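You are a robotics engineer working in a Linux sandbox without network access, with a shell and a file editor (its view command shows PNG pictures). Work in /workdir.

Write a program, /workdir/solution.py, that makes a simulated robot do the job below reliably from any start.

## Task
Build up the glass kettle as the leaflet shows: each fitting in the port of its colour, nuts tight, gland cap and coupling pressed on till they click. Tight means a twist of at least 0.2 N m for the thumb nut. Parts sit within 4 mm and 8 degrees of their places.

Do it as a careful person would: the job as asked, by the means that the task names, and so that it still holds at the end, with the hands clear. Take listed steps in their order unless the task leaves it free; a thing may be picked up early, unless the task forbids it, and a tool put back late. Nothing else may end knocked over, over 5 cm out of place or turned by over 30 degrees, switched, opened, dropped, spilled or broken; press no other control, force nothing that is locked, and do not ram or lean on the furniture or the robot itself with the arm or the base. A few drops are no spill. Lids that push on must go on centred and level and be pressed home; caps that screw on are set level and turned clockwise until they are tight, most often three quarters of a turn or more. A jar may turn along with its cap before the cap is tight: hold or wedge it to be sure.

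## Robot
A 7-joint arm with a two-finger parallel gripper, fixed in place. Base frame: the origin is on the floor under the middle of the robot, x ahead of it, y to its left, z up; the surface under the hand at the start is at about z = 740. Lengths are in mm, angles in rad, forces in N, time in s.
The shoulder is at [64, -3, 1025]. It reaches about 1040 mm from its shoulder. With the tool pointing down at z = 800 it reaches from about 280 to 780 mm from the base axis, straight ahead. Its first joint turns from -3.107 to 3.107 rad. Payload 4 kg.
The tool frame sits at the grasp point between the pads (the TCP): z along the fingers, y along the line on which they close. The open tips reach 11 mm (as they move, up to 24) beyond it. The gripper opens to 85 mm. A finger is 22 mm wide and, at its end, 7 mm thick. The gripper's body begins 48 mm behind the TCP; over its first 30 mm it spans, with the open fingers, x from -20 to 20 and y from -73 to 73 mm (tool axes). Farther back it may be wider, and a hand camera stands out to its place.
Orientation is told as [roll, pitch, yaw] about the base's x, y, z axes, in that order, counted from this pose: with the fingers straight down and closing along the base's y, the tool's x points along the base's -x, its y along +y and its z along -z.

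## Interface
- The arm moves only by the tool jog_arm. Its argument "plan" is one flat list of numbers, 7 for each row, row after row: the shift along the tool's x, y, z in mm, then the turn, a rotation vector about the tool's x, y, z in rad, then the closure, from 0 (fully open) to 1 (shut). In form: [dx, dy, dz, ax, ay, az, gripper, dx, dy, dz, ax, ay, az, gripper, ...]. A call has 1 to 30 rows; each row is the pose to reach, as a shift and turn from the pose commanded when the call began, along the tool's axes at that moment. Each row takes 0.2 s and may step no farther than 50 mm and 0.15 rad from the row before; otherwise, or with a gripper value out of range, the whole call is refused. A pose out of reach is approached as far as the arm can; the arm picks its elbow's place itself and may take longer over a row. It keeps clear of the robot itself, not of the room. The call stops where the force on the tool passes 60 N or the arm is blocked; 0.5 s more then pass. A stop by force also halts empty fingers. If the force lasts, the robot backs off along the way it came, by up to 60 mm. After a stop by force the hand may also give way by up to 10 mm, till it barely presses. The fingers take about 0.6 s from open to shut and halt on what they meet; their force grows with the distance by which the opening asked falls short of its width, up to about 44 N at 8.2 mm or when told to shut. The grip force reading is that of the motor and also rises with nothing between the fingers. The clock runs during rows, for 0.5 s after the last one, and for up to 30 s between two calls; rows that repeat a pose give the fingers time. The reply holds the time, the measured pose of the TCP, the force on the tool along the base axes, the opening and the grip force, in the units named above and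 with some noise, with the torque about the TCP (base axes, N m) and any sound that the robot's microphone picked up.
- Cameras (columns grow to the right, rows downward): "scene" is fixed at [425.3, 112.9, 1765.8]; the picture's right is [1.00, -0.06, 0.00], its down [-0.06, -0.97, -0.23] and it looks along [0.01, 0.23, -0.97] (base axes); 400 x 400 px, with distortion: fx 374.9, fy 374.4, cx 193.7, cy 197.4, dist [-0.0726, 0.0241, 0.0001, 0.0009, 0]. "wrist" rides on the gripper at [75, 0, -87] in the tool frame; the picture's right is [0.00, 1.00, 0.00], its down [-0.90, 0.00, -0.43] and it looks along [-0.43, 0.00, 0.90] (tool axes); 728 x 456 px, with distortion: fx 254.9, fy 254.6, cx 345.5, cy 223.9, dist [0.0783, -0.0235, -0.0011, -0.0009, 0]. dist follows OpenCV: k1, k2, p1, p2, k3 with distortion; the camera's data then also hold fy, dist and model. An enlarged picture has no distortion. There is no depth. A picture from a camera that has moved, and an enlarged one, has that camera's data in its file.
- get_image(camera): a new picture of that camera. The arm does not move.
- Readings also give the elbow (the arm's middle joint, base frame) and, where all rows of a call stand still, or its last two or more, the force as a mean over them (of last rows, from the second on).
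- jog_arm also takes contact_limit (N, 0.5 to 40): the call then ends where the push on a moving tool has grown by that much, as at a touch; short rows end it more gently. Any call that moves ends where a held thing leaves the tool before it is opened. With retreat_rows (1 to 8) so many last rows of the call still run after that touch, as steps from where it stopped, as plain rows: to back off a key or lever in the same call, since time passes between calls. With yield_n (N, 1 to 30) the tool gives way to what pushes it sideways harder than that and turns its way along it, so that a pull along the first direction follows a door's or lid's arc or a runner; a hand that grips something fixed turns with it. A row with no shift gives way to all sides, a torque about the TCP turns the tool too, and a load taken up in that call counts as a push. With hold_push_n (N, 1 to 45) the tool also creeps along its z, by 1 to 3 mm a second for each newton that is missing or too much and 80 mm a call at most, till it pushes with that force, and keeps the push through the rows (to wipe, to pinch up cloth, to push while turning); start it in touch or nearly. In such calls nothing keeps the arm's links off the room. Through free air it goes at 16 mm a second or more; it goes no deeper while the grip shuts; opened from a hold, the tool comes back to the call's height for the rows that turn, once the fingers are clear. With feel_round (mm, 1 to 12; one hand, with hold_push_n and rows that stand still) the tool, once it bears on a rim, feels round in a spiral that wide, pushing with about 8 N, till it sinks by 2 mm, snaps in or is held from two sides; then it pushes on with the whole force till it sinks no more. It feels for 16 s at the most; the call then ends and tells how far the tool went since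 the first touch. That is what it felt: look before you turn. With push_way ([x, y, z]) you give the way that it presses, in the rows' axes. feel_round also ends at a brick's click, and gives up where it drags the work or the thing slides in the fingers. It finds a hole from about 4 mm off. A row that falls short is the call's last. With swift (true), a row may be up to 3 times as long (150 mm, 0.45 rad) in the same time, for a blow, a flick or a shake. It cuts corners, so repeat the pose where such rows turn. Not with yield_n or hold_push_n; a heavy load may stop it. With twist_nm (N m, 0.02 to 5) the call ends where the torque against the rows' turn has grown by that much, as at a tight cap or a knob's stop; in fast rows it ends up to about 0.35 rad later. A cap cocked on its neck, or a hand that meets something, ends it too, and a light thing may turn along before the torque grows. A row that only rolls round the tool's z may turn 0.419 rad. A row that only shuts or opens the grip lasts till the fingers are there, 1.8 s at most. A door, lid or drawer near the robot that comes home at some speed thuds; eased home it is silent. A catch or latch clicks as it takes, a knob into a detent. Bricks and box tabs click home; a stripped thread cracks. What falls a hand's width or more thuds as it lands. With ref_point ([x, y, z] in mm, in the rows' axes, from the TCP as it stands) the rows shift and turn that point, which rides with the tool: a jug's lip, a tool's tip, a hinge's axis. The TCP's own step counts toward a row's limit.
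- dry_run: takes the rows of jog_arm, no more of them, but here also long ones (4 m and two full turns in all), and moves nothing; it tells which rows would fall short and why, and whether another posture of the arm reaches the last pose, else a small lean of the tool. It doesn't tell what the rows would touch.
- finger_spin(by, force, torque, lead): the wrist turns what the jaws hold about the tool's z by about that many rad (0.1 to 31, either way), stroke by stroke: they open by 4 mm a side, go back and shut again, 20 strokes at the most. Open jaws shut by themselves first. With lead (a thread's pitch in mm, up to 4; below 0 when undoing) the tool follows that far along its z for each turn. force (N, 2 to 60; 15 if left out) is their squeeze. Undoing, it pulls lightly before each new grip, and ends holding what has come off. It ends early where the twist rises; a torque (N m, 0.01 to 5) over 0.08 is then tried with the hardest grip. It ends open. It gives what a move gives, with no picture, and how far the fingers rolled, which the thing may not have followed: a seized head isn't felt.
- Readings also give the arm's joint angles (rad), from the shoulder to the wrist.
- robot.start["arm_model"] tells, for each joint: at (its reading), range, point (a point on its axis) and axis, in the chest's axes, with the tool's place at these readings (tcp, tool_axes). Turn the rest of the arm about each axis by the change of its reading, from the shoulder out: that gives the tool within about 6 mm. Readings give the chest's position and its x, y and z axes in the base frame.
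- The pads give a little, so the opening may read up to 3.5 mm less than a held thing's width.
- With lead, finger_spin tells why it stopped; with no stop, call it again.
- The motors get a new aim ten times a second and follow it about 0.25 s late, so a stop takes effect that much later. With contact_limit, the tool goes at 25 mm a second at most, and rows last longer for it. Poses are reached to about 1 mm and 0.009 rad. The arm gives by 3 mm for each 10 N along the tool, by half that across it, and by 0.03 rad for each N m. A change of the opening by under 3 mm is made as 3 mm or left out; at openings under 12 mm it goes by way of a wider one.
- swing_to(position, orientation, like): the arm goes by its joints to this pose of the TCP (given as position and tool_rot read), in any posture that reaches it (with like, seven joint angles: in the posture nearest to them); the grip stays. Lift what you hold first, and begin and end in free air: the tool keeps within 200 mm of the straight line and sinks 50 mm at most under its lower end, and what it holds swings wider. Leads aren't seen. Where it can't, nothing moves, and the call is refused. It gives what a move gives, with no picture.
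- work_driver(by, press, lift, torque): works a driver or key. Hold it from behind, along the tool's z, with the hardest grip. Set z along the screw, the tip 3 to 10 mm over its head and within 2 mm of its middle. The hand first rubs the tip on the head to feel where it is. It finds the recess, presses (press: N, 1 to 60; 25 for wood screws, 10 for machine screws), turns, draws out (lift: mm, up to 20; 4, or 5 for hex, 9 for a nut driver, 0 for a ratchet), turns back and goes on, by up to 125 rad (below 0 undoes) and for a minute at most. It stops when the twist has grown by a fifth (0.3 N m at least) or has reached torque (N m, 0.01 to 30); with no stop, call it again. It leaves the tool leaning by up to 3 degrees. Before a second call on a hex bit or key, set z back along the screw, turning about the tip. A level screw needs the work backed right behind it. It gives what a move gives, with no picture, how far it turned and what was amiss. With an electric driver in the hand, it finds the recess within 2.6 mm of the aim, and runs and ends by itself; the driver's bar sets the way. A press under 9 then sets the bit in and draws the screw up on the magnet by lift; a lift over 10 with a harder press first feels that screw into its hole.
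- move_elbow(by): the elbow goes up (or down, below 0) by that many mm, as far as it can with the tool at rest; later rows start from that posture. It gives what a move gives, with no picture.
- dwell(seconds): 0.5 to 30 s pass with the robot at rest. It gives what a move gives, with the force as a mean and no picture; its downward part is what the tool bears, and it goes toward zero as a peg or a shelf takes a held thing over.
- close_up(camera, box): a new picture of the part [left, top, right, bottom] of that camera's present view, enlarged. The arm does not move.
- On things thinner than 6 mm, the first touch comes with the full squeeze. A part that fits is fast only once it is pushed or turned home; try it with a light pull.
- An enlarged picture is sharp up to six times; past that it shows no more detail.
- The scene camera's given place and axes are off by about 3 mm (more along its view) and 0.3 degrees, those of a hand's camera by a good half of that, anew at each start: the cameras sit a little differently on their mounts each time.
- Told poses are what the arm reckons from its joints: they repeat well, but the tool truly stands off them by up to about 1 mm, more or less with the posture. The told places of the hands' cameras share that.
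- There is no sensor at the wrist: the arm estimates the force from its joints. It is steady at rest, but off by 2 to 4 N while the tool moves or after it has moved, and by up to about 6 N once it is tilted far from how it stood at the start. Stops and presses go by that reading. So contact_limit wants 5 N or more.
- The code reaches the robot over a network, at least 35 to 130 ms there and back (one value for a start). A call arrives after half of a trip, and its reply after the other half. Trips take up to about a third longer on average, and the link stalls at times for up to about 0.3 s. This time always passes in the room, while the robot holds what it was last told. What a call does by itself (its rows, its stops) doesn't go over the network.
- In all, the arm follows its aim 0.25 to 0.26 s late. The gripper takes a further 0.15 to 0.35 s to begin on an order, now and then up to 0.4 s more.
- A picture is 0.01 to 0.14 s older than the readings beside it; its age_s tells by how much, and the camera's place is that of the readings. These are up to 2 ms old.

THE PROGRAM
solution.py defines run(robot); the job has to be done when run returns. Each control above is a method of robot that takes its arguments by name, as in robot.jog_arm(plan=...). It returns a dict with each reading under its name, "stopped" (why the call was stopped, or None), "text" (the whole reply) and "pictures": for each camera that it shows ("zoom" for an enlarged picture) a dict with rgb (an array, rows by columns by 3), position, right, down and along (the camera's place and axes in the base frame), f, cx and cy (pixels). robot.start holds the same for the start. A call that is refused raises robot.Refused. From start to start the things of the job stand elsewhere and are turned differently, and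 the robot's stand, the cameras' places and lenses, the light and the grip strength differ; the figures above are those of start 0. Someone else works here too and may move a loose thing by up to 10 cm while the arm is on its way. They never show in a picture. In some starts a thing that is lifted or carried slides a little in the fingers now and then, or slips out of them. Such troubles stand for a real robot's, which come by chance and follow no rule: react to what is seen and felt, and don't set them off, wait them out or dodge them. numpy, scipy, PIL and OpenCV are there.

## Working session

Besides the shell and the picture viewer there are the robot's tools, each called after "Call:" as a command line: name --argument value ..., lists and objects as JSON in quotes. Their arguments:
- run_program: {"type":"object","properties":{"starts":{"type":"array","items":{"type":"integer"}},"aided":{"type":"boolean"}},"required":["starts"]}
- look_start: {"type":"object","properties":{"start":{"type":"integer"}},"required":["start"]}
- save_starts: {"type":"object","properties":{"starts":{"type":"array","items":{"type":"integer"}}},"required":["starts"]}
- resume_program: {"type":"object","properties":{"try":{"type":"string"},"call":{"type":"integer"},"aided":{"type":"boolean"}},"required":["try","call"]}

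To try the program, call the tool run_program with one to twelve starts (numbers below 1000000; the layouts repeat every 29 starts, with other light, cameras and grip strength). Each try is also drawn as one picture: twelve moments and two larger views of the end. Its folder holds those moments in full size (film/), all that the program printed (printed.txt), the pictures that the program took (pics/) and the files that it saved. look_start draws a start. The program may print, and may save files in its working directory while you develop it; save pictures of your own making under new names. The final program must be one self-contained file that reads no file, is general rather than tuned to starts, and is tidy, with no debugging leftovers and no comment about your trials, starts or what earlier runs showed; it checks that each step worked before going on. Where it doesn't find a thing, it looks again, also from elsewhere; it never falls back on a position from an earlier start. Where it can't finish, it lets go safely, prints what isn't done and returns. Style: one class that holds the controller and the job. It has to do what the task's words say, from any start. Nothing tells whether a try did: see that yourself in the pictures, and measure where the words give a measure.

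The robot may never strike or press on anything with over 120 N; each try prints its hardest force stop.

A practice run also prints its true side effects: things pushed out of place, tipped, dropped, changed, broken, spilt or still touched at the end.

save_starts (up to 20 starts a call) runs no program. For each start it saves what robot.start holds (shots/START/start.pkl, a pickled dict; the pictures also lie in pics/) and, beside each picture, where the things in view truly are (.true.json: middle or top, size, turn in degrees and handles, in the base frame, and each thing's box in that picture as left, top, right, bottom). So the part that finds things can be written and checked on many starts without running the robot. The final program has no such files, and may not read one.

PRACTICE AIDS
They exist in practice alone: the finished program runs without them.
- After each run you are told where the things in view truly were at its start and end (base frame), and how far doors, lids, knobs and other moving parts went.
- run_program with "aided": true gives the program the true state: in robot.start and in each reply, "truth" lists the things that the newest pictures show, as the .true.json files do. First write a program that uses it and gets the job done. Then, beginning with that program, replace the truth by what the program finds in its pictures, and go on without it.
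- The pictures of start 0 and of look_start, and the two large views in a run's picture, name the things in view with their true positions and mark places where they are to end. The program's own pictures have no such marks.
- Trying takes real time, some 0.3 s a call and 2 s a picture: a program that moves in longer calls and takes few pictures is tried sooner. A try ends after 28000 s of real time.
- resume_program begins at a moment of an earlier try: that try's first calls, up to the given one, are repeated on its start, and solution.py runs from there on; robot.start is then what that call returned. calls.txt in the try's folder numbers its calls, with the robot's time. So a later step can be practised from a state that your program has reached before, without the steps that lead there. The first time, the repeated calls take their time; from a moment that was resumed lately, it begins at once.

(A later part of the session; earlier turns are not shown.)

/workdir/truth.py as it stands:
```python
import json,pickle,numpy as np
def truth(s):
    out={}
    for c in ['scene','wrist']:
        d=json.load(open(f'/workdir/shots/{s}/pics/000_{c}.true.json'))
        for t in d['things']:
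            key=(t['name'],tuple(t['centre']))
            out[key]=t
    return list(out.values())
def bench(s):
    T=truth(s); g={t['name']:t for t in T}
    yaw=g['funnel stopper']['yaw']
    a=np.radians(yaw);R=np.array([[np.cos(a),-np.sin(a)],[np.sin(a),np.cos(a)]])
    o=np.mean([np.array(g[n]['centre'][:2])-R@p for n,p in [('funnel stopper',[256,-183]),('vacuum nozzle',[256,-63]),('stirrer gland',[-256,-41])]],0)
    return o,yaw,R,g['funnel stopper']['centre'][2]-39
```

```bash
cd /workdir && cat dev/c_vision.py dev/d_find.py
```

```text
# ---------------------------------------------------------------- pictures

#                     red  yellow  blue  green  black  hole  white
TYPICAL = np.array([(200, 62, 60), (235, 190, 60), (55, 90, 175), (55, 135, 75), (55, 55, 56), (15, 15, 15),
                    (200, 200, 198), (0, 0, 0), (0, 0, 0), (0, 0, 0), (0, 0, 0), (0, 0, 0), (100, 120, 108)], float)
OPPONENT = np.array([(1 / 3, 1 / 3, 1 / 3), (1.5, -1.5, 0), (0, -1.5, 1.5)])
MAT_TINT = np.array([-0.19, 0.0, -0.11])
RED_MAP, YELLOW_MAP, BLUE_MAP, GREEN_MAP, DARK_MAP, LIGHT_MAP, MAT_MAP, BLUE_MAT_MAP = range(8)


def balance_of(pictures):
    """Gains that bring the green mat in these pictures to a standard colour and brightness."""
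    logs = np.vstack([np.log(cv2.blur(p["rgb"].astype(np.float32), (5, 5))[::3, ::3] + 1).reshape(-1, 3)
                      for p in pictures])
    tint = logs[:, [0, 2]] - logs[:, [1]]
    greenish = (tint[:, 0] < -0.06) & (tint[:, 1] < 0.03) & (tint.sum(1) < -0.14) & (tint.sum(1) > -0.55)
    if greenish.sum() < 100:
        return np.ones(3)
    centre = np.median(tint[greenish], 0)
    for _ in range(3):
        mat = np.linalg.norm(tint - centre, axis=1) < 0.07
        centre = np.median(tint[mat], 0)
    return np.exp(MAT_TINT - [centre[0], 0, centre[1]]) * 120 / np.exp(np.median(logs[mat, 1]))


def make_view(picture, gains, mount=None, width=None):
    """A picture with its camera's pose; for the hand camera, corrected by how it sits on its mount."""
    rgb = picture["rgb"]
    if "dist" in picture:
        lens = np.array([(picture["f"], 0, picture["cx"]), (0, picture["fy"], picture["cy"]), (0, 0, 1)])
        plain = np.array([(picture["f"], 0, picture["cx"]), (0, picture["f"], picture["cy"]), (0, 0, 1)])
        rgb = cv2.undistort(rgb, lens, np.array(picture["dist"], float), None, plain)
    axes = frame(picture["along"], picture["right"])
    view = {"rgb": rgb.astype(np.float32) * np.float32(gains), "f": picture["f"], "width": width,
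            "centre": np.array([picture["cx"], picture["cy"]]),
            "eye": np.array(picture["position"], float), "axes": axes}
    if mount is not None:
        tool_axes = axes @ camera_axes().T
        view["tool"] = (view["eye"] - tool_axes @ CAMERA_AT, tool_axes)
        remount(view, mount)
    return view


def camera_axes():
    return frame([-np.sin(CAMERA_LEAN), 0, np.cos(CAMERA_LEAN)], [0, 1, 0])


def remount(view, mount):
    view["eye"], view["axes"] = compose(view["tool"], (CAMERA_AT + mount[:3], turn(mount[3:]) @ camera_axes()))


def project(view, points):
    """Pixels and depths of points."""
    local = (points - view["eye"]) @ view["axes"]
    depth = np.maximum(local[..., 2], 1.0)
    return view["f"] * local[..., :2] / depth[..., None] + view["centre"], depth


def rays_of(view, pixels):
    slopes = (np.asarray(pixels, float) - view["centre"]) / view["f"]
    return unit(np.concatenate([slopes, np.ones(slopes.shape[:-1] + (1,))], -1) @ view["axes"].T)


def in_picture(view, pixels, margin=0):
    height, width = view["rgb"].shape[:2]
    return ((pixels >= margin) & (pixels <= np.array([width, height]) - 1 - margin)).all(-1)


def rectify(view, image, grid, height):
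    """The image as it falls on a level plane, on a grid (pose of its corner, cell, columns and rows)."""
    (corner, axes), cell, size = grid
    lens = np.array([(view["f"], 0, view["centre"][0]), (0, view["f"], view["centre"][1]), (0, 0, 1)])
    to_camera = view["axes"].T @ np.stack([cell * axes[:, 0], cell * axes[:, 1], corner + height * UP - view["eye"]], 1)
    plane = cv2.warpPerspective(image, lens @ to_camera, size, flags=cv2.INTER_LINEAR | cv2.WARP_INVERSE_MAP)
    plane[to_camera[2, 0] * np.arange(size[0]) + to_camera[2, 1] * np.arange(size[1])[:, None] < -to_camera[2, 2]] = 0
    return plane


def grid_round(centre, axes, half_x, half_y, cell):
    corner = np.r_[centre[:2], TABLE_Z] - axes @ [half_x, half_y, 0]
    return (corner, axes), cell, (int(2 * half_x / cell) + 1, int(2 * half_y / cell) + 1)


def grid_points(grid, rows, columns, heights):
    return placed(grid[0], np.stack([columns * grid[1], rows * grid[1], heights], -1))


def ring_mean(image, inner, outer, cell):
    """The mean of a grid over a ring round each cell."""
    offsets = np.arange(-int(outer / cell) - 1, int(outer / cell) + 2) * cell
    radius = np.hypot(offsets, offsets[:, None])
    mask = np.clip((outer - radius) / cell + 0.5, 0, 1) * (np.clip((radius - inner) / cell + 0.5, 0, 1) if inner else 1)
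    return cv2.filter2D(image, -1, np.float32(mask / mask.sum()), borderType=cv2.BORDER_CONSTANT)


def behind_hand(view, points):
    """Which points the hand hides from its own camera."""
    if "tool" not in view:
        return np.zeros(len(points), bool)
    to_tool = inverse(view["tool"])
    eye = placed(to_tool, view["eye"])
    ways = placed(to_tool, points) - eye + 1e-9
    spans = (hand_boxes(view["width"] + 2)[None, FINGERS_AND_PALM] - eye) / ways[:, None, None]
    enter, leave = spans.min(2).max(-1), spans.max(2).min(-1)
    return ((enter < leave) & (enter < 1) & (leave > 0)).any(1)


def open_part(view):
    """Mask of the pixels that show the room and not the hand."""
    if "open" not in view:
        mask = (view["rgb"].max(-1) > 0).astype(np.uint8)
        if "tool" in view:
            for box in hand_boxes(view["width"])[FINGERS_AND_PALM]:
                corners = np.array(list(itertools.product(*(box + [[-2], [2]]).T)))
                pixels = project(view, placed(view["tool"], corners))[0]
                cv2.fillConvexPoly(mask, cv2.convexHull(np.clip(pixels, -2e4, 2e4).astype(np.int32)), 0)
        view["open"] = mask.astype(np.float32)
    return view["open"]


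def colour_maps(view):
    """How far (0 to 255) each pixel is red, yellow, blue, green, dark, light, green mat or blue mat."""
    if "maps" not in view:
        def above(value, level, softness):
            return np.clip(0.5 + (value - level) / softness, 0, 1)

        logs = np.log(cv2.GaussianBlur(view["rgb"], (0, 0), 0.8) + 3)
        u, v = logs[..., 0] - logs[..., 1], logs[..., 2] - logs[..., 1]
        light = logs.max(-1) - np.log(123, dtype=np.float32)
        red = above(u, 0.42, 0.2) * above(v, -0.5, 0.2)
        yellow = above(-v, 0.4, 0.2) * above(u, -0.1, 0.1) * (1 - red)
        blue = above(v, 0.33, 0.14)
        green = above(-u, 0.43, 0.15) * above(-v, 0.2, 0.1)
        rest = np.clip(1 - red - yellow - blue - green, 0, 1)
        lit = above(light, -0.95, 0.3)
        mat = rest * lit * above(-u - 0.6 * v, 0.14, 0.08) * above(-u, 0.08, 0.05) * above(-v, 0.0, 0.06)
        blue_mat = (rest - mat) * lit * above(v - u, 0.2, 0.1)
        grey = rest - mat - blue_mat
        pale = above(light, -0.1, 0.3)
        maps = np.stack([red, yellow, blue, green, grey * (1 - pale), grey * pale, mat, blue_mat], -1)
        view["maps"] = (255 * maps * open_part(view)[..., None]).astype(np.uint8)
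    return view["maps"]


def cast(faces, eye, rays):
    """Distance to and material of what rays from an eye meet first, all in a shape's own frame."""
    x, y, r0, h0, r1, h1, material = faces.T
    slope = (r1 - r0) / (h1 - h0)
    ex, ey, radius = eye[0] - x, eye[1] - y, r0 + slope * (eye[2] - h0)
    dx, dy, dz = rays.T[:, :, None]
    a = dx * dx + dy * dy - (slope * dz) ** 2 + 1e-12
    b = ex * dx + ey * dy - radius * slope * dz
    square = b * b - a * (ex * ex + ey * ey - radius * radius)
    root = np.sqrt(np.maximum(square, 0))
    nearest = np.full(square.shape, np.inf)
    for t in ((-b - root) / a, (-b + root) / a):
        share = (eye[2] + t * dz - h0) / (h1 - h0)
        nearest = np.where((square > 0) & (t > 0) & (share >= 0) & (share <= 1), np.minimum(nearest, t), nearest)
    distance = nearest.min(1)
    return distance, np.where(np.isfinite(distance), material[nearest.argmin(1)], AIR).astype(int)


def outline_of(faces, eye, spacing):
    """Points and directions along all rims and flanks of a shape, and which of them are flanks."""
    points, ways, flank = [], [], []
    rims = np.unique(np.vstack([faces[:, :4], faces[:, [0, 1, 4, 5]]]).round(1), axis=0)
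    for x, y, r, h in rims[rims[:, 2] > 1]:
        count = int(np.clip(2 * np.pi * r / spacing, 12, 140))
        out = heading(np.arange(count) * 2 * np.pi / count)
        points.append([x, y, h] + r * out)
        ways.append(np.cross(UP, out))
        flank += [False] * count
    for x, y, r0, h0, r1, h1, _ in faces[np.abs(faces[:, 5] - faces[:, 3]) > 2.5]:
        count = int(np.clip(abs(h1 - h0) / spacing, 1, 40))
        slope = (r1 - r0) / (h1 - h0)
        h = h0 + (h1 - h0) * (np.arange(count) + 0.5) / count
        r = r0 + slope * (h - h0)
        cosine = (r[0] + slope * (eye[2] - h[0])) / max(np.hypot(eye[0] - x, eye[1] - y), 1e-6)
        for side in (-1, 1) if abs(cosine) < 1 else ():
            out = heading(azimuth(eye[:2] - [x, y]) + side * np.arccos(cosine))
            points.append([x, y, 0] + r[:, None] * out + h[:, None] * UP)
            ways.append(np.tile(unit(slope * out + UP), (count, 1)))
            flank += [True] * count
    return np.vstack(points), np.vstack(ways), np.array(flank)


def edges_of(shape, pose, view, others=()):
    """The edges of a shape that a view should show, each with the change of colour across it."""
    faces = SHAPES[shape]
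    eye = placed(inverse(pose), view["eye"])
    points, ways, flank = outline_of(faces, eye, max(1.5, 4 * np.linalg.norm(eye) / view["f"]))
    keep = in_picture(view, project(view, placed(pose, points))[0], 3) & ~behind_hand(view, placed(pose, points))
    points, ways, flank = points[keep], ways[keep], flank[keep]
    across = unit(np.cross(ways, points - eye))
    (near_a, a), (near_b, b) = (cast(faces, eye, unit(points + side * across - eye)) for side in (0.3, -0.3))
    distance = np.linalg.norm(points - eye, axis=1)
    keep = (np.maximum(near_a, near_b) > distance - 1.0) & (np.minimum(near_a, near_b) < distance + 4.0)
    keep &= (a != BLADES) & (b != BLADES) & ~((a == b) & (flank | np.isin(a, (GLASS, COIL, HOLE, MIRROR, BLACK))))
    keep &= ~(np.isin(a, (GLASS, COIL)) & np.isin(b, (GLASS, COIL)))
    for other, other_pose in others:
        to_other = inverse(other_pose)
        origin = placed(to_other, view["eye"])
        keep &= cast(SHAPES[other], origin, unit(placed(to_other, placed(pose, points)) - origin))[0] > distance - 0.5
    points, across, flank, a, b = points[keep], across[keep], flank[keep], a[keep], b[keep]
    coloured = (a <= GREEN) | (b <= GREEN)
    vague = (a > WHITE) & (a < AIR), (b > WHITE) & (b < AIR)
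    change = (TYPICAL[np.where(vague[0], AIR, a)] - TYPICAL[np.where(vague[1], AIR, b)]) @ OPPONENT.T
    change[coloured & (a != HOLE) & (b != HOLE), 0] = 0
    unsigned = (a == b) | ((vague[0] | vague[1]) & (np.minimum(a, b) > WHITE))
    change[unsigned] = 0
    shiny = (np.isin(a, (STEEL, MIRROR)) | np.isin(b, (STEEL, MIRROR))) & (np.maximum(a, b) == AIR)
    weight = np.where(shiny & flank, 0.15, np.where(unsigned, 0.4, 1.0))
    return {"points": points, "across": across, "change": unit(change), "unsigned": unsigned, "weight": weight}


def edge_pixels(edges, pose, view):
    """Where the edges lie in the picture, the directions across them, and their size of a pixel."""
    pixels, depth = project(view, placed(pose, edges["points"]))
    normals = unit(project(view, placed(pose, edges["points"] + edges["across"]))[0] - pixels)
    return pixels, normals, depth / view["f"]


def edge_strength(edges, view, pixels, normals, steps):
    """Contrast of the expected kind at so many pixels across each edge."""
    if "opponent" not in view:
        view["opponent"] = cv2.GaussianBlur(view["rgb"] @ np.float32(OPPONENT.T), (0, 0), 0.8)
    along = normals[:, ::-1] * [1, -1]

    def sample(shift):
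        at = pixels[:, None] + (steps + shift)[None, :, None] * normals[:, None]
        return sum(cv2.remap(view["opponent"], np.float32(at + k * along[:, None]), None, cv2.INTER_LINEAR,
                             borderMode=cv2.BORDER_REPLICATE) for k in (-1.5, 0, 1.5)) / 3

    a, b = sample(1.2), sample(-1.2)
    signed = np.maximum(np.einsum("nkc,nc->nk", a - b, edges["change"]), 0)
    contrast = np.where(edges["unsigned"][:, None], np.linalg.norm(a - b, axis=-1), signed)
    return contrast, (a[..., 0] + b[..., 0]) / 2 + 25


def nearest_edges(edges, pose, view, reach):
    """For each edge: how far off (mm) the likeliest edge within reach lies, and how distinct it is."""
    pixels, normals, scale = edge_pixels(edges, pose, view)
    span = max(reach / np.median(scale), 2.0)
    stride = max(0.5, span / 30)
    steps = np.arange(-np.ceil(span / stride) - 1, np.ceil(span / stride) + 2) * stride
    contrast, brightness = edge_strength(edges, view, pixels, normals, steps)
    left, mid, right = contrast[:, :-2], contrast[:, 1:-1], contrast[:, 2:]
    relative = mid / brightness[:, 1:-1]
    merit = ((mid >= left) & (mid > right)) * relative ** 2 / (relative ** 2 + 0.09 ** 2)
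    best = (merit * np.exp(-(steps[1:-1] / span) ** 2)).argmax(1)
    rows = np.arange(len(best))
    left, mid, right = left[rows, best], mid[rows, best], right[rows, best]
    offset = steps[1:-1][best] + stride * np.clip((right - left) / (2 * (2 * mid - left - right) + 1e-6), -0.5, 0.5)
    return offset * scale, merit[rows, best], scale


def best_shift(all_edges, pose, views, shifts):
    """The shift of a pose that lays its edges on the most contrast."""
    total = np.zeros(len(shifts))
    for edges, view in zip(all_edges, views):
        pixels, normals, scale = edge_pixels(edges, pose, view)
        offsets = (edges["across"] @ pose[1].T @ shifts.T) / scale[:, None]
        span = int(np.abs(offsets).max()) + 1
        contrast, brightness = edge_strength(edges, view, pixels, normals, np.arange(-span, span + 1.0))
        relative = contrast / brightness
        merit = ndimage.gaussian_filter1d(relative / (relative + 0.15), max(0.7, 0.4 / np.median(scale)), axis=1)
        total += edges["weight"] @ np.take_along_axis(merit, np.round(offsets).astype(int) + span, 1)
    return shifts[total.argmax()]


def fit(shape, pose, views, spread, search=0.0, reach=2.0, finest=0.7, others=(), mount=None, about=None,
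        axes=np.eye(3)):
    """Fits a pose to the edges in some views.

    spread tells how far the pose may be off (three shifts, three turns, along axes and about a point).
    With mount, the hand camera's place on its mount is fitted too, in place.
    Returns the pose and the share of its edges that the views bear out.
    """
    middle = UP * length_of(shape) / 2 if about is None else about
    start = (placed(pose, middle), pose[1])
    basis = np.kron(np.eye(2), axes)
    count = 6 if mount is None else 12
    belief = np.diag(1 / np.array([1.0] * 6 + [2.0] * 3 + [0.004] * 3) ** 2)[:count, :count]
    belief[:6, :6] = basis @ np.diag(1 / np.array(spread, float) ** 2) @ basis.T

    def visible():
        pairs = [(edges_of(shape, pose, view, others), view) for view in views]
        return [pair for pair in pairs if len(pair[0]["points"]) > 10]

    pairs = visible()
    if pairs and search:
        grids = [np.linspace(-1, 1, 2 * int(min(search, 2 * s) / max(0.6, search / 9)) + 1) for s in spread[:3]]
        grids = [g * min(search, 2 * s) * (len(g) > 1) for g, s in zip(grids, spread[:3])]
        shifts = np.array(list(itertools.product(*grids))) @ axes.T
        pose = (pose[0] + best_shift([e for e, _ in pairs], pose, [v for _, v in pairs], shifts), pose[1])
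    support = 0.0
    for step, within in enumerate(np.geomspace(reach, finest, 9)):
        pairs = visible() if step % 3 == 0 else pairs
        if not pairs:
            return pose, 0.0
        centre = placed(pose, middle)
        state = np.r_[centre - start[0], turn_of(pose[1] @ start[1].T), () if mount is None else mount]
        normal, gradient, borne, due = belief.copy(), -belief @ state, 0.0, 0.0
        for edges, view in pairs:
            offset, merit, scale = nearest_edges(edges, pose, view, within)
            points, across = placed(pose, edges["points"]), edges["across"] @ pose[1].T
            rows = [across, np.cross(points - centre, across)]
            if mount is not None:
                rows += [-across @ view["tool"][1], -np.cross(points - view["eye"], across) @ view["tool"][1]]
            rows = np.hstack(rows)
            noise = 0.35 * within + 0.3 * scale
            weight = edges["weight"] * merit / (1 + (offset / noise) ** 2) / noise ** 2
            normal += rows.T @ (rows * weight[:, None])
            gradient += rows.T @ (offset * weight)
            borne += edges["weight"] @ (merit * (np.abs(offset) < 0.65 * finest + 0.7 * scale))
            due += edges["weight"].sum()
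        change = np.linalg.solve(normal, gradient)
        rotation = turn(change[3:6]) @ pose[1]
        pose, support = (centre + change[:3] - rotation @ middle, rotation), borne / due
        if mount is not None:
            mount += change[6:]
            for view in views:
                remount(view, mount)
    return pose, support


# ---------------------------------------------------------------- finding things

# What marks a part in a picture: the mark's height on the part, and rings (map, inner, outer, weight).
MARKS = {
    "plate": (10, ((DARK_MAP, 50, 59, 1), (DARK_MAP, 66, 80, -0.7), (RED_MAP, 22, 52, 3), (YELLOW_MAP, 22, 52, 3),
                   (BLUE_MAP, 22, 52, 3))),
    "ring": (12, ((RED_MAP, 45, 59, 1), (RED_MAP, 30, 41, -0.5), (RED_MAP, 63, 72, -0.5))),
    "coupling": (13, ((GREEN_MAP, 0, 10, 1), (GREEN_MAP, 16, 22, -1))),
    "stopper": (23, ((YELLOW_MAP, 0, 10, 1), (YELLOW_MAP, 16, 22, -1))),
    "nozzle": (24, ((BLUE_MAP, 0, 10, 1), (BLUE_MAP, 16, 22, -1))),
    "nut": (16, ((LIGHT_MAP, 5, 12, 1), (LIGHT_MAP, 15, 20, -1), (DARK_MAP, 0, 3.5, 0.3))),
    "funnel": (38.5, ((YELLOW_MAP, 0, 10, 1), (YELLOW_MAP, 16, 22, -1))),
    "pocket": (78, ((RED_MAP, 0, 10, 1), (RED_MAP, 16, 22, -1))),
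    "condenser": (52, ((BLUE_MAP, 0, 11, 1), (BLUE_MAT_MAP, 0, 11, 1), (BLUE_MAP, 18, 26, -1),
                       (BLUE_MAT_MAP, 18, 26, -1))),
    "stirrer": (27, ((LIGHT_MAP, 0, 13, 1), (LIGHT_MAP, 26, 36, -1))),
    "thermometer": (84, ((LIGHT_MAP, 0, 13, 1), (DARK_MAP, 0, 13, 0.5), (LIGHT_MAP, 20, 27, -1),
                         (DARK_MAP, 20, 27, -0.5))),
    "cap": (10, ((DARK_MAP, 0, 12, 1), (DARK_MAP, 17, 23, -1))),
    "gland": (44, ((LIGHT_MAP, 7, 12, 1), (LIGHT_MAP, 0, 4.5, -1), (LIGHT_MAP, 18, 26, -0.4))),
}
LOOKS = np.zeros((AIR, 8))
LOOKS[[RED, YELLOW, BLUE, GREEN], [RED_MAP, YELLOW_MAP, BLUE_MAP, GREEN_MAP]] = 1
LOOKS[[BLACK, HOLE, WHITE, STEEL, GLASS, BLADES], DARK_MAP] = 1, 1, 0.3, 0.6, 0.5, 0.3
LOOKS[[WHITE, STEEL, GLASS, BLADES, COIL], LIGHT_MAP] = 1, 1, 1, 1, 0.7
LOOKS[COIL, [BLUE_MAP, BLUE_MAT_MAP]] = 1
TEMPLATE_ANGLES = np.linspace(0, np.pi, 19)


def level_maps(view, grid, height):
    maps = colour_maps(view)
    return np.dstack([rectify(view, np.ascontiguousarray(maps[..., k:k + 4]), grid, height) for k in (0, 4)]) / np.float32(255)


def find_flange(views):
    """Likely places of the kettle's dark flange, the best first."""
    cell = 4.0
    grid = grid_round(np.array([400.0, 0.0]), np.eye(3), 700, 900, cell)
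    total = 0
    for view in views:
        maps = level_maps(view, grid, 95)
        dark = maps[..., DARK_MAP]
        band = ring_mean(dark, 65, 79, cell) - (ring_mean(dark, 0, 55, cell) + ring_mean(dark, 88, 108, cell)) / 2
        total = total + (np.maximum(band, 0) * ring_mean(maps[..., MAT_MAP], 88, 108, cell)
                         * (0.3 + ring_mean(maps[..., LIGHT_MAP], 0, 55, cell)) * ring_mean(maps.sum(-1), 65, 79, cell))
    rows, columns = np.nonzero((total == ndimage.maximum_filter(total, 25)) & (total > 0.02))
    return list(grid_points(grid, rows, columns, 0 * rows)[np.argsort(-total[rows, columns])])


def find_marks(views, grid, shapes, heights):
    """For each shape, the points where the views agree on its mark, the likeliest first."""
    volumes = {shape: [] for shape in shapes}
    for height in heights:
        maps = sum(level_maps(view, grid, height) for view in views)
        maps /= np.maximum(maps.sum(-1, keepdims=True), 1.5) + 0.3
        for shape in shapes:
            volumes[shape].append(sum(weight * ring_mean(maps[..., k], inner, outer, grid[1])
                                      for k, inner, outer, weight in MARKS[shape][1]))
    marks = {}
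    for shape, volume in volumes.items():
        volume = np.array(volume)
        layers, rows, columns = np.nonzero((volume == ndimage.maximum_filter(volume, (7, 9, 9))) & (volume > 0.1))
        order = np.argsort(-volume[layers, rows, columns])
        marks[shape] = grid_points(grid, rows, columns, heights[layers])[order]
    return marks


@lru_cache(maxsize=None)
def templates_of(shape):
    """Sample points on and round a shape and their weights on the colour maps, for each angle of view."""
    faces, length = SHAPES[shape], length_of(shape)
    radius = faces[:, [2, 4]].max()
    cell = max(0.7, np.sqrt(length * radius) / 60)
    all_points, all_weights = np.zeros((len(TEMPLATE_ANGLES), 200, 3)), np.zeros((len(TEMPLATE_ANGLES), 200, 8))
    for k, angle in enumerate(TEMPLATE_ANGLES):
        toward = np.array([np.sin(angle), 0, np.cos(angle)])
        half = length / 2 * abs(toward[0]) + radius * abs(toward[2]) + 8
        u, v = np.meshgrid(np.arange(-half, half, cell), np.arange(-radius - 8, radius + 8, cell))
        plane = (u[..., None] * np.cross(toward, [0, 1, 0]) + v[..., None] * [0, 1, 0]).reshape(-1, 3)
        rays = unit(plane - 420 * toward)
        eye = UP * length / 2 + 420 * toward
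        distance, material = cast(faces, eye, rays)
        gap, nearest = ndimage.distance_transform_edt((material == AIR).reshape(u.shape), return_indices=True)
        nearest, gap = np.ravel_multi_index(tuple(nearest), u.shape).ravel(), gap.ravel() * cell
        points = eye + rays * distance[nearest, None]
        shares = np.sqrt(np.bincount(material, minlength=AIR + 1)[:AIR] * LOOKS.any(1))
        shares[[GLASS, BLADES, HOLE]] *= 0.6, 0.6, 2
        shares, used = shares / max(shares.sum(), 1), 0
        for kind in np.flatnonzero(shares > 0.04):
            for sign, among in ((1, gap == 0), (-1, (gap > 2.5) & (gap < 7))):
                among = np.flatnonzero(among & (material[nearest] == kind))
                among = among[np.linspace(0, len(among) - 1, min(len(among), int(100 * shares[kind]))).astype(int)]
                all_points[k, used:used + len(among)] = points[among]
                all_weights[k, used:used + len(among)] = sign * shares[kind] * LOOKS[kind] / max(len(among), 1)
                used += len(among)
    return np.float32(all_points), np.float32(all_weights / 255)


def likeness(shape, feet, axes, views):
    """How much the views look like the shape standing on these feet along these axes."""
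    points, weights = templates_of(shape)
    total = 0
    for view in views:
        toward = unit(view["eye"] - feet - axes * length_of(shape) / 2)
        nearest = np.round(np.arccos(np.clip((toward * axes).sum(1), -1, 1)) / TEMPLATE_ANGLES[1]).astype(int)
        samples = feet[:, None] + points[nearest] @ frame(axes, toward + 1e-6).transpose(0, 2, 1)
        maps = colour_maps(view)
        pixels = np.clip(project(view, samples)[0].round().astype(int), 0, np.array(maps.shape[1::-1]) - 1)
        total = total + np.einsum("nkc,nkc->n", maps[pixels[..., 1], pixels[..., 0]], weights[nearest])
    return total / len(views)


def lowest_point(shape, feet, axes):
    """Heights above the table of the lowest points of a shape."""
    radii, heights = SHAPES[shape][:, [2, 4]].ravel(), SHAPES[shape][:, [3, 5]].ravel()
    rise = axes[..., 2:]
    return feet[..., 2] - TABLE_Z + (heights * rise - radii * np.sqrt(np.maximum(1 - rise ** 2, 0))).min(-1)


def match_at(shape, mark, views, stance):
    """How much the views look like a shape with its mark near a point, at best, and at what pose.

    stance is 1 for upright, -1 for upside down and 0 for lying or leaning.
    """
    random = np.random.default_rng(0)
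    height, length = MARKS[shape][0], length_of(shape)
    if stance:
        axes = np.tile(stance * UP, (40, 1))
        marks = mark + random.normal(0, 1, axes.shape) * [2, 2, 6]
    else:
        level = heading(np.linspace(0, 2 * np.pi, int(length), endpoint=False))
        axes = unit(np.vstack([level + rise * UP for rise in (-0.1, 0.0, 0.1)] + [sphere(int(3 * length))]))
        axes = axes[np.abs(axes[:, 2]) < (0.95 if length > 80 else 0.35)]
        marks = mark + 0 * axes
        marks[:, 2] -= np.clip(lowest_point(shape, marks - axes * height, axes) - 3, -15, 15) * (np.abs(axes[:, 2]) < 0.3)
    shifts = {"condenser": (-26, -13, 0, 13, 26), "stirrer": (-14, 0, 14)}.get(shape, (0,))
    marks, axes = np.vstack([marks + shift * axes for shift in shifts]), np.tile(axes, (len(shifts), 1))
    for scatter in (3.5, 2.5, 1.5, 1.0, 0.0):
        feet = marks - axes * height
        lowest = lowest_point(shape, feet, axes)
        scores = (likeness(shape, feet, axes, views) + 0.02 * np.minimum(lowest + 2, 0)
                  - 0.003 * np.clip(lowest - 2, 0, 10 if stance > 0 else 40))
        best = np.argsort(-scores)[:8]
        if not scatter:
            return scores[best[0]], (feet[best[0]], frame(axes[best[0]]))
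        parents = np.repeat(best, 12)
        tilt = random.normal(0, scatter / max(length / 2, 40), (len(parents), 3)) * (stance == 0)
        marks = np.vstack([marks[best], marks[parents] + random.normal(0, scatter, (len(parents), 3))])
        axes = np.vstack([axes[best], unit(axes[parents] + tilt)])


def plate_at(centre, views):
    """The pose of the head plate near a point, turned as its coloured ports tell."""
    grid = grid_round(centre, np.eye(3), 52, 52, 2.0)
    maps = sum(level_maps(view, grid, centre[2] - TABLE_Z + 12) for view in views)
    rows, columns = np.indices(maps.shape[:2]) - 26
    places = (columns + 1j * rows) * (np.hypot(rows, columns) < 26)
    spin = sum((maps[..., colour] * places).sum() * (port[0] - 1j * port[1]) for colour, port in PORTS.items())
    return centre - 10 * UP, turn(UP * np.angle(spin))


def middle_of(shape, pose):
    return placed(pose, UP * length_of(shape) / 2)


def depth_in(shape, pose, points):
    """How deep points lie within a shape's outer surface; below zero outside of it."""
    local = placed(inverse(pose), points)[..., None, :]
    x, y, r0, h0, r1, h1, _ = SHAPES[shape].T
    height = np.clip(local[..., 2], np.minimum(h0, h1), np.maximum(h0, h1))
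    share = (height - h0) / (h1 - h0)
    radius = np.where(np.abs(h1 - h0) < 0.1, np.maximum(r0, r1), r0 + share * (r1 - r0))
    across = np.hypot(local[..., 0] - x, local[..., 1] - y)
    depth = np.where(shape == "ring", 8 - np.abs(across - 52), radius - across)
    outside = np.hypot(np.minimum(depth, 0), local[..., 2] - height)
    return np.where(outside > 0, -outside, depth).max(-1)


def views_of(point, views, kettle, count):
    """The views that show a point best."""
    def shows(view):
        way = point + np.linspace(0.02, 0.4, 12)[:, None] * (view["eye"] - point)
        hidden = (np.hypot(*(way - kettle[0])[:, :2].T) < 83) & (np.abs(way[:, 2] - kettle[0][2] - 60) < 45)
        return (in_picture(view, project(view, point)[0], 12) and not behind_hand(view, point[None])[0]
                and (not hidden.any() or np.hypot(*(point - kettle[0])[:2]) < 60))

    return sorted(filter(shows, views), key=lambda view: np.linalg.norm(view["eye"] - point) / view["f"]
                  / unit(view["eye"] - point)[2])[:count]


def sightings(shape, marks, views, kettle, known):
    """Poses near the marks that the views bear out as this shape, each with its merit, the best first."""
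    for other, pose in known:
        marks = marks[depth_in(other, pose, marks) < -3]
    matches = []
    for mark in marks[:{"plate": 2, "ring": 2, "stirrer": 20, "thermometer": 20}.get(shape, 12)]:
        chosen = views_of(mark, views, kettle, 4)
        if len(chosen) < 2:
            continue
        if shape in ("plate", "ring"):
            pose = plate_at(mark, chosen) if shape == "plate" else (mark, np.eye(3))
            matches.append((0.5, (pose[0] * [1, 1, 0] + TABLE_Z * UP, pose[1]), chosen, 1))
        else:
            matches += [(*match_at(shape, mark, chosen, stance), chosen, stance) for stance in (1, 0, -1)]
    found = []
    for stance, count in ((1, 7 if shape in ("nut", "gland") else 3), (0, 3), (-1, 2)):
        for score, pose, chosen, _ in sorted((m for m in matches if m[3] == stance), key=lambda m: -m[0])[:count]:
            tilt = 0.01 if stance and shape != "ring" else 0.04
            pose, support = fit(shape, pose, chosen, [3, 3, 3, tilt, tilt, 0.06], search=4, reach=3, finest=1.3,
                                others=known)
            found.append((score + 0.12 * (stance > 0), support, pose))
    found.sort(key=lambda entry: -entry[0] - entry[1])
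    return [entry for k, entry in enumerate(found)
            if all(np.linalg.norm(middle_of(shape, entry[2]) - middle_of(shape, better[2])) > 15 for better in found[:k])]
```

```bash
cd /workdir && cat dev/f_arm.py dev/x2.py dev/devhooks.py dev/dbg.py dev/t4.py
```

```text
class KettleBuilder:
    """The arm's controller and the job."""

    def __init__(self, robot):
        self.robot = robot
        start = robot.start
        model, chest = start["arm_model"], np.array(start["chest position"])
        self.zero = np.array(model["at"])
        self.limits = np.array(model["range"])
        self.joint_points = np.array(model["point"]) + chest
        self.joint_axes = unit(model["axis"])
        self.zero_tool = (np.array(model["tcp"]) + chest, np.array(model["tool_axes"]).T)
        self.base = self.joint_points[0] * [1, 1, 0]
        self.lens = start["pictures"]["wrist"]
        self.gains = balance_of([self.lens])
        self.mount = np.zeros(6)
        self.opening = OPEN
        self.held = None
        self.kettle = None
        self.loose = {}
        self.fitted = {}
        self.heights = None
        self.note(start)

    # ------------------------------------------------------------ the arm

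    def note(self, reply):
        self.tool = (np.array(reply["position"], float),
                     Rotation.from_euler("xyz", reply["tool_rot"]).as_matrix() @ TOOL_DOWN)
        self.joints = np.array(reply["joint angles"])
        self.width = reply["width"]
        self.force = np.array(reply.get("mean force", reply["contact_force"]))
        return reply

    def forward(self, joints):
        """Tool poses, and the joints' points and axes, for rows of joint angles."""
        count = len(joints)
        shift, rotation = np.zeros((count, 3)), np.tile(np.eye(3), (count, 1, 1))
        points, axes = [], []
        for k, (point, axis) in enumerate(zip(self.joint_points, self.joint_axes)):
            points.append(shift + rotation @ point)
            axes.append(rotation @ axis)
            rotation = rotation @ turn(np.outer(joints[:, k] - self.zero[k], axis))
            shift = points[-1] - rotation @ point
        return shift + rotation @ self.zero_tool[0], rotation @ self.zero_tool[1], np.stack(points, 1), np.stack(axes, 1)

    def solve(self, positions, rotations, joints, rounds=25):
        """Joint angles for tool poses, from a guess whose elbow swivel is kept, and how far they keep from trouble."""
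        joints = np.array(joints, float)
        for _ in range(rounds):
            at, turned, points, axes = self.forward(joints)
            error = np.hstack([(positions - at) / 300, turn_of(rotations @ turned.transpose(0, 2, 1))])
            if np.abs(error).max() < 5e-4:
                break
            columns = np.concatenate([np.cross(axes, at[:, None] - points) / 300, axes], -1)
            columns[:, 2] = 0
            step = columns @ np.linalg.solve(columns.transpose(0, 2, 1) @ columns + 1e-3 * np.eye(6), error[..., None])
            joints += step[..., 0] / np.maximum(1, np.abs(step).max(1) / 0.6)
        margin = np.minimum(joints - self.limits[:, 0], self.limits[:, 1] - joints).min(1)
        margin = np.minimum.reduce([margin, joints[:, 3] - 0.2, joints[:, 5] - 0.1, joints[:, 1] + 0.7])
        return joints, np.where(np.abs(error).max(1) < 3e-3, margin, -1.0)

    def postures(self, tools):
        """The elbow-up posture for each tool pose, and how awkward it is (infinite where there is none)."""
        positions, rotations = (np.array([tool[k] for tool in tools]) for k in (0, 1))
        guess = np.tile([0.0, 0.5, 0.0, 1.4, 0.0, 1.2, 0.0], (len(tools), 1))
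        guess[:, 0] = azimuth((positions - WRIST_LENGTH * rotations[:, :, 2] - self.base).T)
        guess[:, 6] = wrap(azimuth(rotations[:, :, 0].T) - guess[:, 0])
        joints = self.solve(positions, rotations, guess)[0]
        flipped = wrap(joints[:, 5]) < 0
        joints[flipped] = (joints[flipped] + [0, 0, 0, 0, np.pi, 0, np.pi]) * [1, 1, 1, 1, 1, -1, 1]
        joints, margin = self.solve(positions, rotations, wrap(joints), 6)
        return joints, np.where(margin > 0.08, 4 * np.maximum(0.4 - margin, 0) + 0.1 * np.abs(joints[:, 4]), np.inf)

    def follow(self, tools, step=45.0, settle=0, **options):
        """Takes the tool through these poses; returns the last reply."""
        path = [self.tool]
        for position, rotation in tools:
            last_position, last_rotation = path[-1]
            swing = turn_of(rotation @ last_rotation.T)
            count = int(max(np.linalg.norm(position - last_position) / step, np.linalg.norm(swing) / 0.135)) + 1
            path += [(last_position + (position - last_position) * k / count, turn(swing * k / count) @ last_rotation)
                     for k in range(1, count + 1)]
        path = path[1:] + path[-1:] * settle
        closure = float(np.clip(1 - self.opening / OPEN, 0, 1))
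        reference = self.tool
        while True:
            rows, path = path[:30], path[30:]
            shifts = [compose(inverse(reference), pose) for pose in rows]
            plan = [float(x) for shift, rotation in shifts for x in (*shift, *turn_of(rotation), closure)]
            reply = self.note(self.robot.jog_arm(plan=plan, **options))
            if reply["stopped"] or not path:
                return reply
            reference = rows[-1]

    def move(self, position, rotation=None, **options):
        return self.follow([(np.array(position, float), self.tool[1] if rotation is None else rotation)], **options)

    def set_opening(self, opening):
        self.opening = float(np.clip(opening, 0, OPEN))
        return self.note(self.robot.jog_arm(plan=[0.0] * 6 + [1 - self.opening / OPEN]))

    def swing(self, tool, joints):
        try:
            self.note(self.robot.swing_to(
                position=tool[0].tolist(), like=joints.tolist(),
                orientation=Rotation.from_matrix(tool[1] @ TOOL_DOWN).as_euler("xyz").tolist()))
        except self.robot.Refused:
            return False
        return True

    def joint_path(self, first, last):
        """Tool poses along a straight line between two postures, spaced to fit the arm's rows."""
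        positions, rotations = self.forward(np.linspace(first, last, 200))[:2]
        effort = np.maximum(np.linalg.norm(np.diff(positions, axis=0), axis=1) / 42,
                            np.linalg.norm(turn_of(rotations[1:] @ rotations[:-1].transpose(0, 2, 1)), axis=1) / 0.115)
        effort = np.r_[0, np.cumsum(effort)]
        picks = np.searchsorted(effort, np.linspace(0, effort[-1], int(effort[-1]) + 2)[1:-1])
        return [(positions[k], rotations[k]) for k in picks]

    # ------------------------------------------------------------ the camera

    def camera_at(self, tool):
        eye, axes = compose(tool, (CAMERA_AT, camera_axes()))
        return {"eye": eye, "axes": axes, "f": self.lens["f"], "centre": np.array([self.lens["cx"], self.lens["cy"]])}

    def picture(self, points, border=0.0):
        """An enlarged picture from the hand's camera that shows these points and so many mm round them."""
        pixels, depth = project(self.camera_at(self.tool), np.atleast_2d(points))
        size = np.array(self.lens["rgb"].shape[1::-1], float)
        pad = (border * self.lens["f"] / depth)[:, None]
        low, high = (pixels - pad).min(0), (pixels + pad).max(0)
        half = size / 2 * np.clip(((high - low) / size).max(), 1 / 6, 1)
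        centre = np.clip((low + high) / 2, half, size - half)
        box = np.r_[centre - half, centre + half].round().astype(int).tolist()
        picture = self.robot.close_up(camera="wrist", box=box)["pictures"]["zoom"]
        return make_view(picture, self.gains, self.mount, self.width)

    def viewpoints(self, eye, target):
        """Tool poses that put the camera at eye and see the target clear of the fingers."""
        sight = unit(target - eye)
        tools = []
        for yaw in np.arange(16) * np.pi / 8:
            for clear in (0.2, 0.45):
                rotation = frame(sight, -heading(yaw)) @ turn([0, CAMERA_LEAN - clear, 0])
                if rotation[2, 2] < -0.45:
                    tools.append((eye - rotation @ CAMERA_AT, rotation))
        return tools
def run(robot):
    robot=_Spy(robot); k=KettleBuilder(robot); P=robot.start['pictures']
    vs=[make_view(P['scene'],balance_of([P['scene']])),make_view(P['wrist'],k.gains,k.mount,85)]
    o=find_flange(vs)[0]
    def go(tools):
        q,c=k.postures(tools); c=c+0.25*np.abs(q-k.joints).max(1); i=c.argmin()
        if not np.isfinite(c[i]): return False
        k.follow(k.joint_path(k.joints,q[i])+[tools[i]],settle=1)
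        log('dq',k.joints-q[i],'err',k.tool[0]-tools[i][0],turn_of(k.tool[1]@tools[i][1].T)*1000)
        if abs(k.joints[2])>0.25: k.note(robot.move_elbow(by=100.0)); log('dq',k.joints-q[i],'err',k.tool[0]-tools[i][0])
        return True
    def pic(name,X,b):
        v=k.picture(X,b); keep('v%03d_%s'%(robot.n,name),v); return v
    out=unit(o*[1,1,0]-k.base); az=azimuth(out); side=np.cross(UP,out)
    top=o+UP*100; K=[]
    for yaw in (0,-2.0,2.0):
        go([(o+UP*270,tool_down(az+np.pi+yaw))]); K.append(pic('kettle',top,105))
        if yaw==0:
            t=time.time()
            pose,sup=fit('kettle',(o,turn(UP*(az-np.pi/2))),K,[10,10,.5,.001,.001,.001],search=20,reach=3)
            pose,sup=max((fit('kettle',(pose[0],turn(UP*a)@pose[1]),K,[1,1,.5,.001,.001,.1],reach=4) for a in np.radians(np.arange(-54,60,6))),key=lambda r:r[1])
            log('first',pose[0],turn_of(pose[1]),sup,time.time()-t); o=pose[0]; top=o+UP*100
    for d in (side*.6-out*.3,-out*.7,-side*.6-out*.3):
        if go(k.viewpoints(top+270*unit(UP+d),top)): K.append(pic('kettle',top,105))
    pose,sup=fit('kettle',pose,K,[5,5,.5,.003,.003,.03],reach=5,mount=k.mount)
    pose,sup=fit('kettle',pose,K,[5,5,.5,.003,.003,.03],reach=1.5,mount=k.mount)
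    log('kettle',pose[0],turn_of(pose[1])*180/np.pi,sup,k.mount[:3],k.mount[3:]*1000)
    pickle.dump(dict(pose=pose,mount=k.mount,base=k.base),open('kettle.pkl','wb'))
    for y,xs in ((-220,(-300,-100,100,300)),(-50,(300,100,-100,-300)),(120,(-300,-100,100,300))):
        for x in xs:
            t=placed(pose,[x*.85,y*.7-10,0]); eye=placed(pose,[x,y,420])
            for pull in range(8):
                r=np.linalg.norm((eye-k.base)[:2])
                tools=[u for u in k.viewpoints(eye,t) if abs(u[1][:,1]@pose[1][:,0])>0.75]
                if tools and go(tools): pic('survey',t,205); log('pull',pull,x,y); break
                eye[:2]+=(eye-k.base)[:2]/r*np.sign(520-r)*35
import pickle, time
_LOG = open("log.txt", "w")
np.set_printoptions(suppress=True, linewidth=250, precision=2)
_T0 = time.time()
def log(*a):
    print(*a, file=_LOG, flush=True)
class _Spy:
    def __init__(s, r):
        s.r, s.start, s.Refused, s.n, s.clock = r, r.start, r.Refused, 0, 0
    def __getattr__(s, name):
        def call(**kw):
            s.n += 1
            try:
                r = getattr(s.r, name)(**kw)
            except s.r.Refused as e:
                log("  #%d" % s.n, name, "REFUSED", e); raise
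            s.clock = r.get("clock", s.clock)
            if name == "close_up":
                log("  #%d pic" % s.n, kw["box"]); return r
            if name == "get_image": return r
            extra = {k: v for k, v in r.items() if k not in ("clock", "position", "tool_rot", "contact_force", "ft_torque", "width", "grasp_force", "joint angles", "elbow", "chest position", "chest axes", "text", "stopped", "pictures", "truth", "joints allow a turn about the tool's z of", "mean force")}
            opts = {k: v for k, v in kw.items() if k not in ("plan", "position", "orientation", "like")}
            log("  #%d t%.0f r%.0f" % (s.n, s.clock, time.time() - _T0), name[:5], len(kw.get("plan", [])) // 7, opts or "", "p", r.get("position"), r.get("tool_rot"), "f", r.get("contact_force"), r.get("ft_torque"), "w", r.get("width"), r.get("grasp_force"), "q", np.array(r.get("joint angles", [])), r["stopped"] or "", extra or "")
            return r
        return call
def keep(name, view):
    v = {k: view[k] for k in ("f", "width", "centre", "eye", "axes", "tool") if k in view}
    v["jpg"] = cv2.imencode(".jpg", np.clip(view["rgb"], 0, 255).astype(np.uint8), [cv2.IMWRITE_JPEG_QUALITY, 97, cv2.IMWRITE_JPEG_SAMPLING_FACTOR, cv2.IMWRITE_JPEG_SAMPLING_FACTOR_444])[1]
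    pickle.dump(v, open(name + ".pkl", "wb"))
import sys,glob,pickle,time
sys.path.insert(0,'/workdir')
exec(''.join(open(f).read() for f in sorted(glob.glob('/workdir/dev/[a-e]_*.py'))))
from zm import zm
from truth import truth,bench
def draw(view,items,pts=True):
    im=np.clip(view['rgb'],0,255).astype(np.uint8).copy()
    for shape,pose in items:
        e=edges_of(shape,pose,view)
        if len(e['points'])==0: continue
        px=edge_pixels(e,pose,view)[0]; off,m,sc=nearest_edges(e,pose,view,0.7)
        for u,ok in zip(px,(m>0.3)&(np.abs(off)<0.45+.7*sc)):
            cv2.circle(im,tuple((u*16).astype(int)),12,(0,255,255) if ok else (255,0,255),-1,cv2.LINE_AA,4)
    return im
def load(f): return pickle.load(open(f,'rb'))
np.set_printoptions(suppress=True,linewidth=200,precision=3)
def lv(f):
    v=load(f); v['rgb']=cv2.imdecode(v.pop('jpg'),1).astype(np.float32); v['name']=f.split('/')[-1][:-4]; return v
def lvs(pat): return [lv(f) for f in sorted(glob.glob('/workdir/'+pat))]
def u8(v): return np.clip(v['rgb'],0,255).astype(np.uint8)
NAMES={'paddle stirrer':'stirrer','seal ring':'ring','head plate':'plate','stirrer gland':'gland','thermometer pocket':'pocket','stem thermometer':'thermometer','dropping funnel':'funnel','funnel stopper':'stopper','coil condenser':'condenser','vacuum nozzle':'nozzle','gland cap':'cap','stirrer coupling':'coupling','thumb nut':'nut','glass kettle':'kettle'}
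def crop(v,shape,pose,im=None,size=360,pad=12):
    im=draw(v,[(shape,pose)]) if im is None else im
    F=SHAPES[shape]; r=(np.hypot(F[:,0],F[:,1])+F[:,[2,4]].max(1)).max()
    px,d=project(v,placed(pose,[[0,0,0],[0,0,length_of(shape)]])); h=np.abs(px[0]-px[1]).max()/2+(r+pad)*v['f']/d.min(); c=px.mean(0)
    k=size/2/h; return cv2.warpAffine(im,np.array([[k,0,size/2-k*c[0]],[0,k,size/2-k*c[1]]]),(size,size),flags=cv2.INTER_CUBIC)
def survey_data(s,run='010'):
    K=load(f'/workdir/runs/{run}_start{s}/kettle.pkl'); vs=lvs(f'runs/{run}_start{s}/v*_survey.pkl'); ks=lvs(f'runs/{run}_start{s}/v*_kettle.pkl')
    o,yaw,R,z=bench(s); mount=np.zeros(6)
    for v in ks: remount(v,mount)
    pose,sup=fit('kettle',(np.r_[o,740],turn(UP*np.radians(yaw))),ks[:3],[5,5,.02,.003,.003,.03],reach=5,mount=mount)
    for v in vs+ks: remount(v,mount)
    return pose,vs,ks
exec(open('/workdir/dev/dbg.py').read())
def err(n,pose,T):
    c=middle_of(n,pose)+(pose[1]@[0,11,0] if n=='plate' else 0)
    return min((np.linalg.norm(c-t['centre']),abs(np.degrees(np.arccos(pose[1][2,2]))-t['tilt'])) for t in T if NAMES.get(t['name'])==n)
for s in map(int,sys.argv[1:]):
    kp,vs,ks=survey_data(s); t=time.time(); T=truth(s)
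    grid=grid_round(placed(kp,[0,-10,0]),kp[1],420,300,2.5)
    marks=find_marks(vs,grid,list(MARKS),np.arange(6,140,6.))
    known=[('kettle',kp)]; out=[]
    for n in MARKS:
        f=sightings(n,marks[n],vs,kp,known); c=3 if n=='nut' else 1
        es=[err(n,x[2],T) for x in f]
        good=[k for k,e in enumerate(es) if e[0]<7 and e[1]<8]; bad=[k for k,e in enumerate(es) if e[0]>25]
        out.append('%s%s %s|%s'%('' if good[:c]==list(range(c)) else '!!',n[:5],','.join('%.2f+%.2f(%.0f,%.0f)'%(*f[k][:2],*es[k]) for k in (good[:c] or [int(np.argmin([e[0] for e in es]))])),'%.2f+%.2f'%f[bad[0]][:2] if bad else ''))
        known+=[(n,f[k][2]) for k in good[:c]]
    print(s,'%.0fs'%(time.time()-t),'; '.join(out).replace('0.','.'),flush=True)
```

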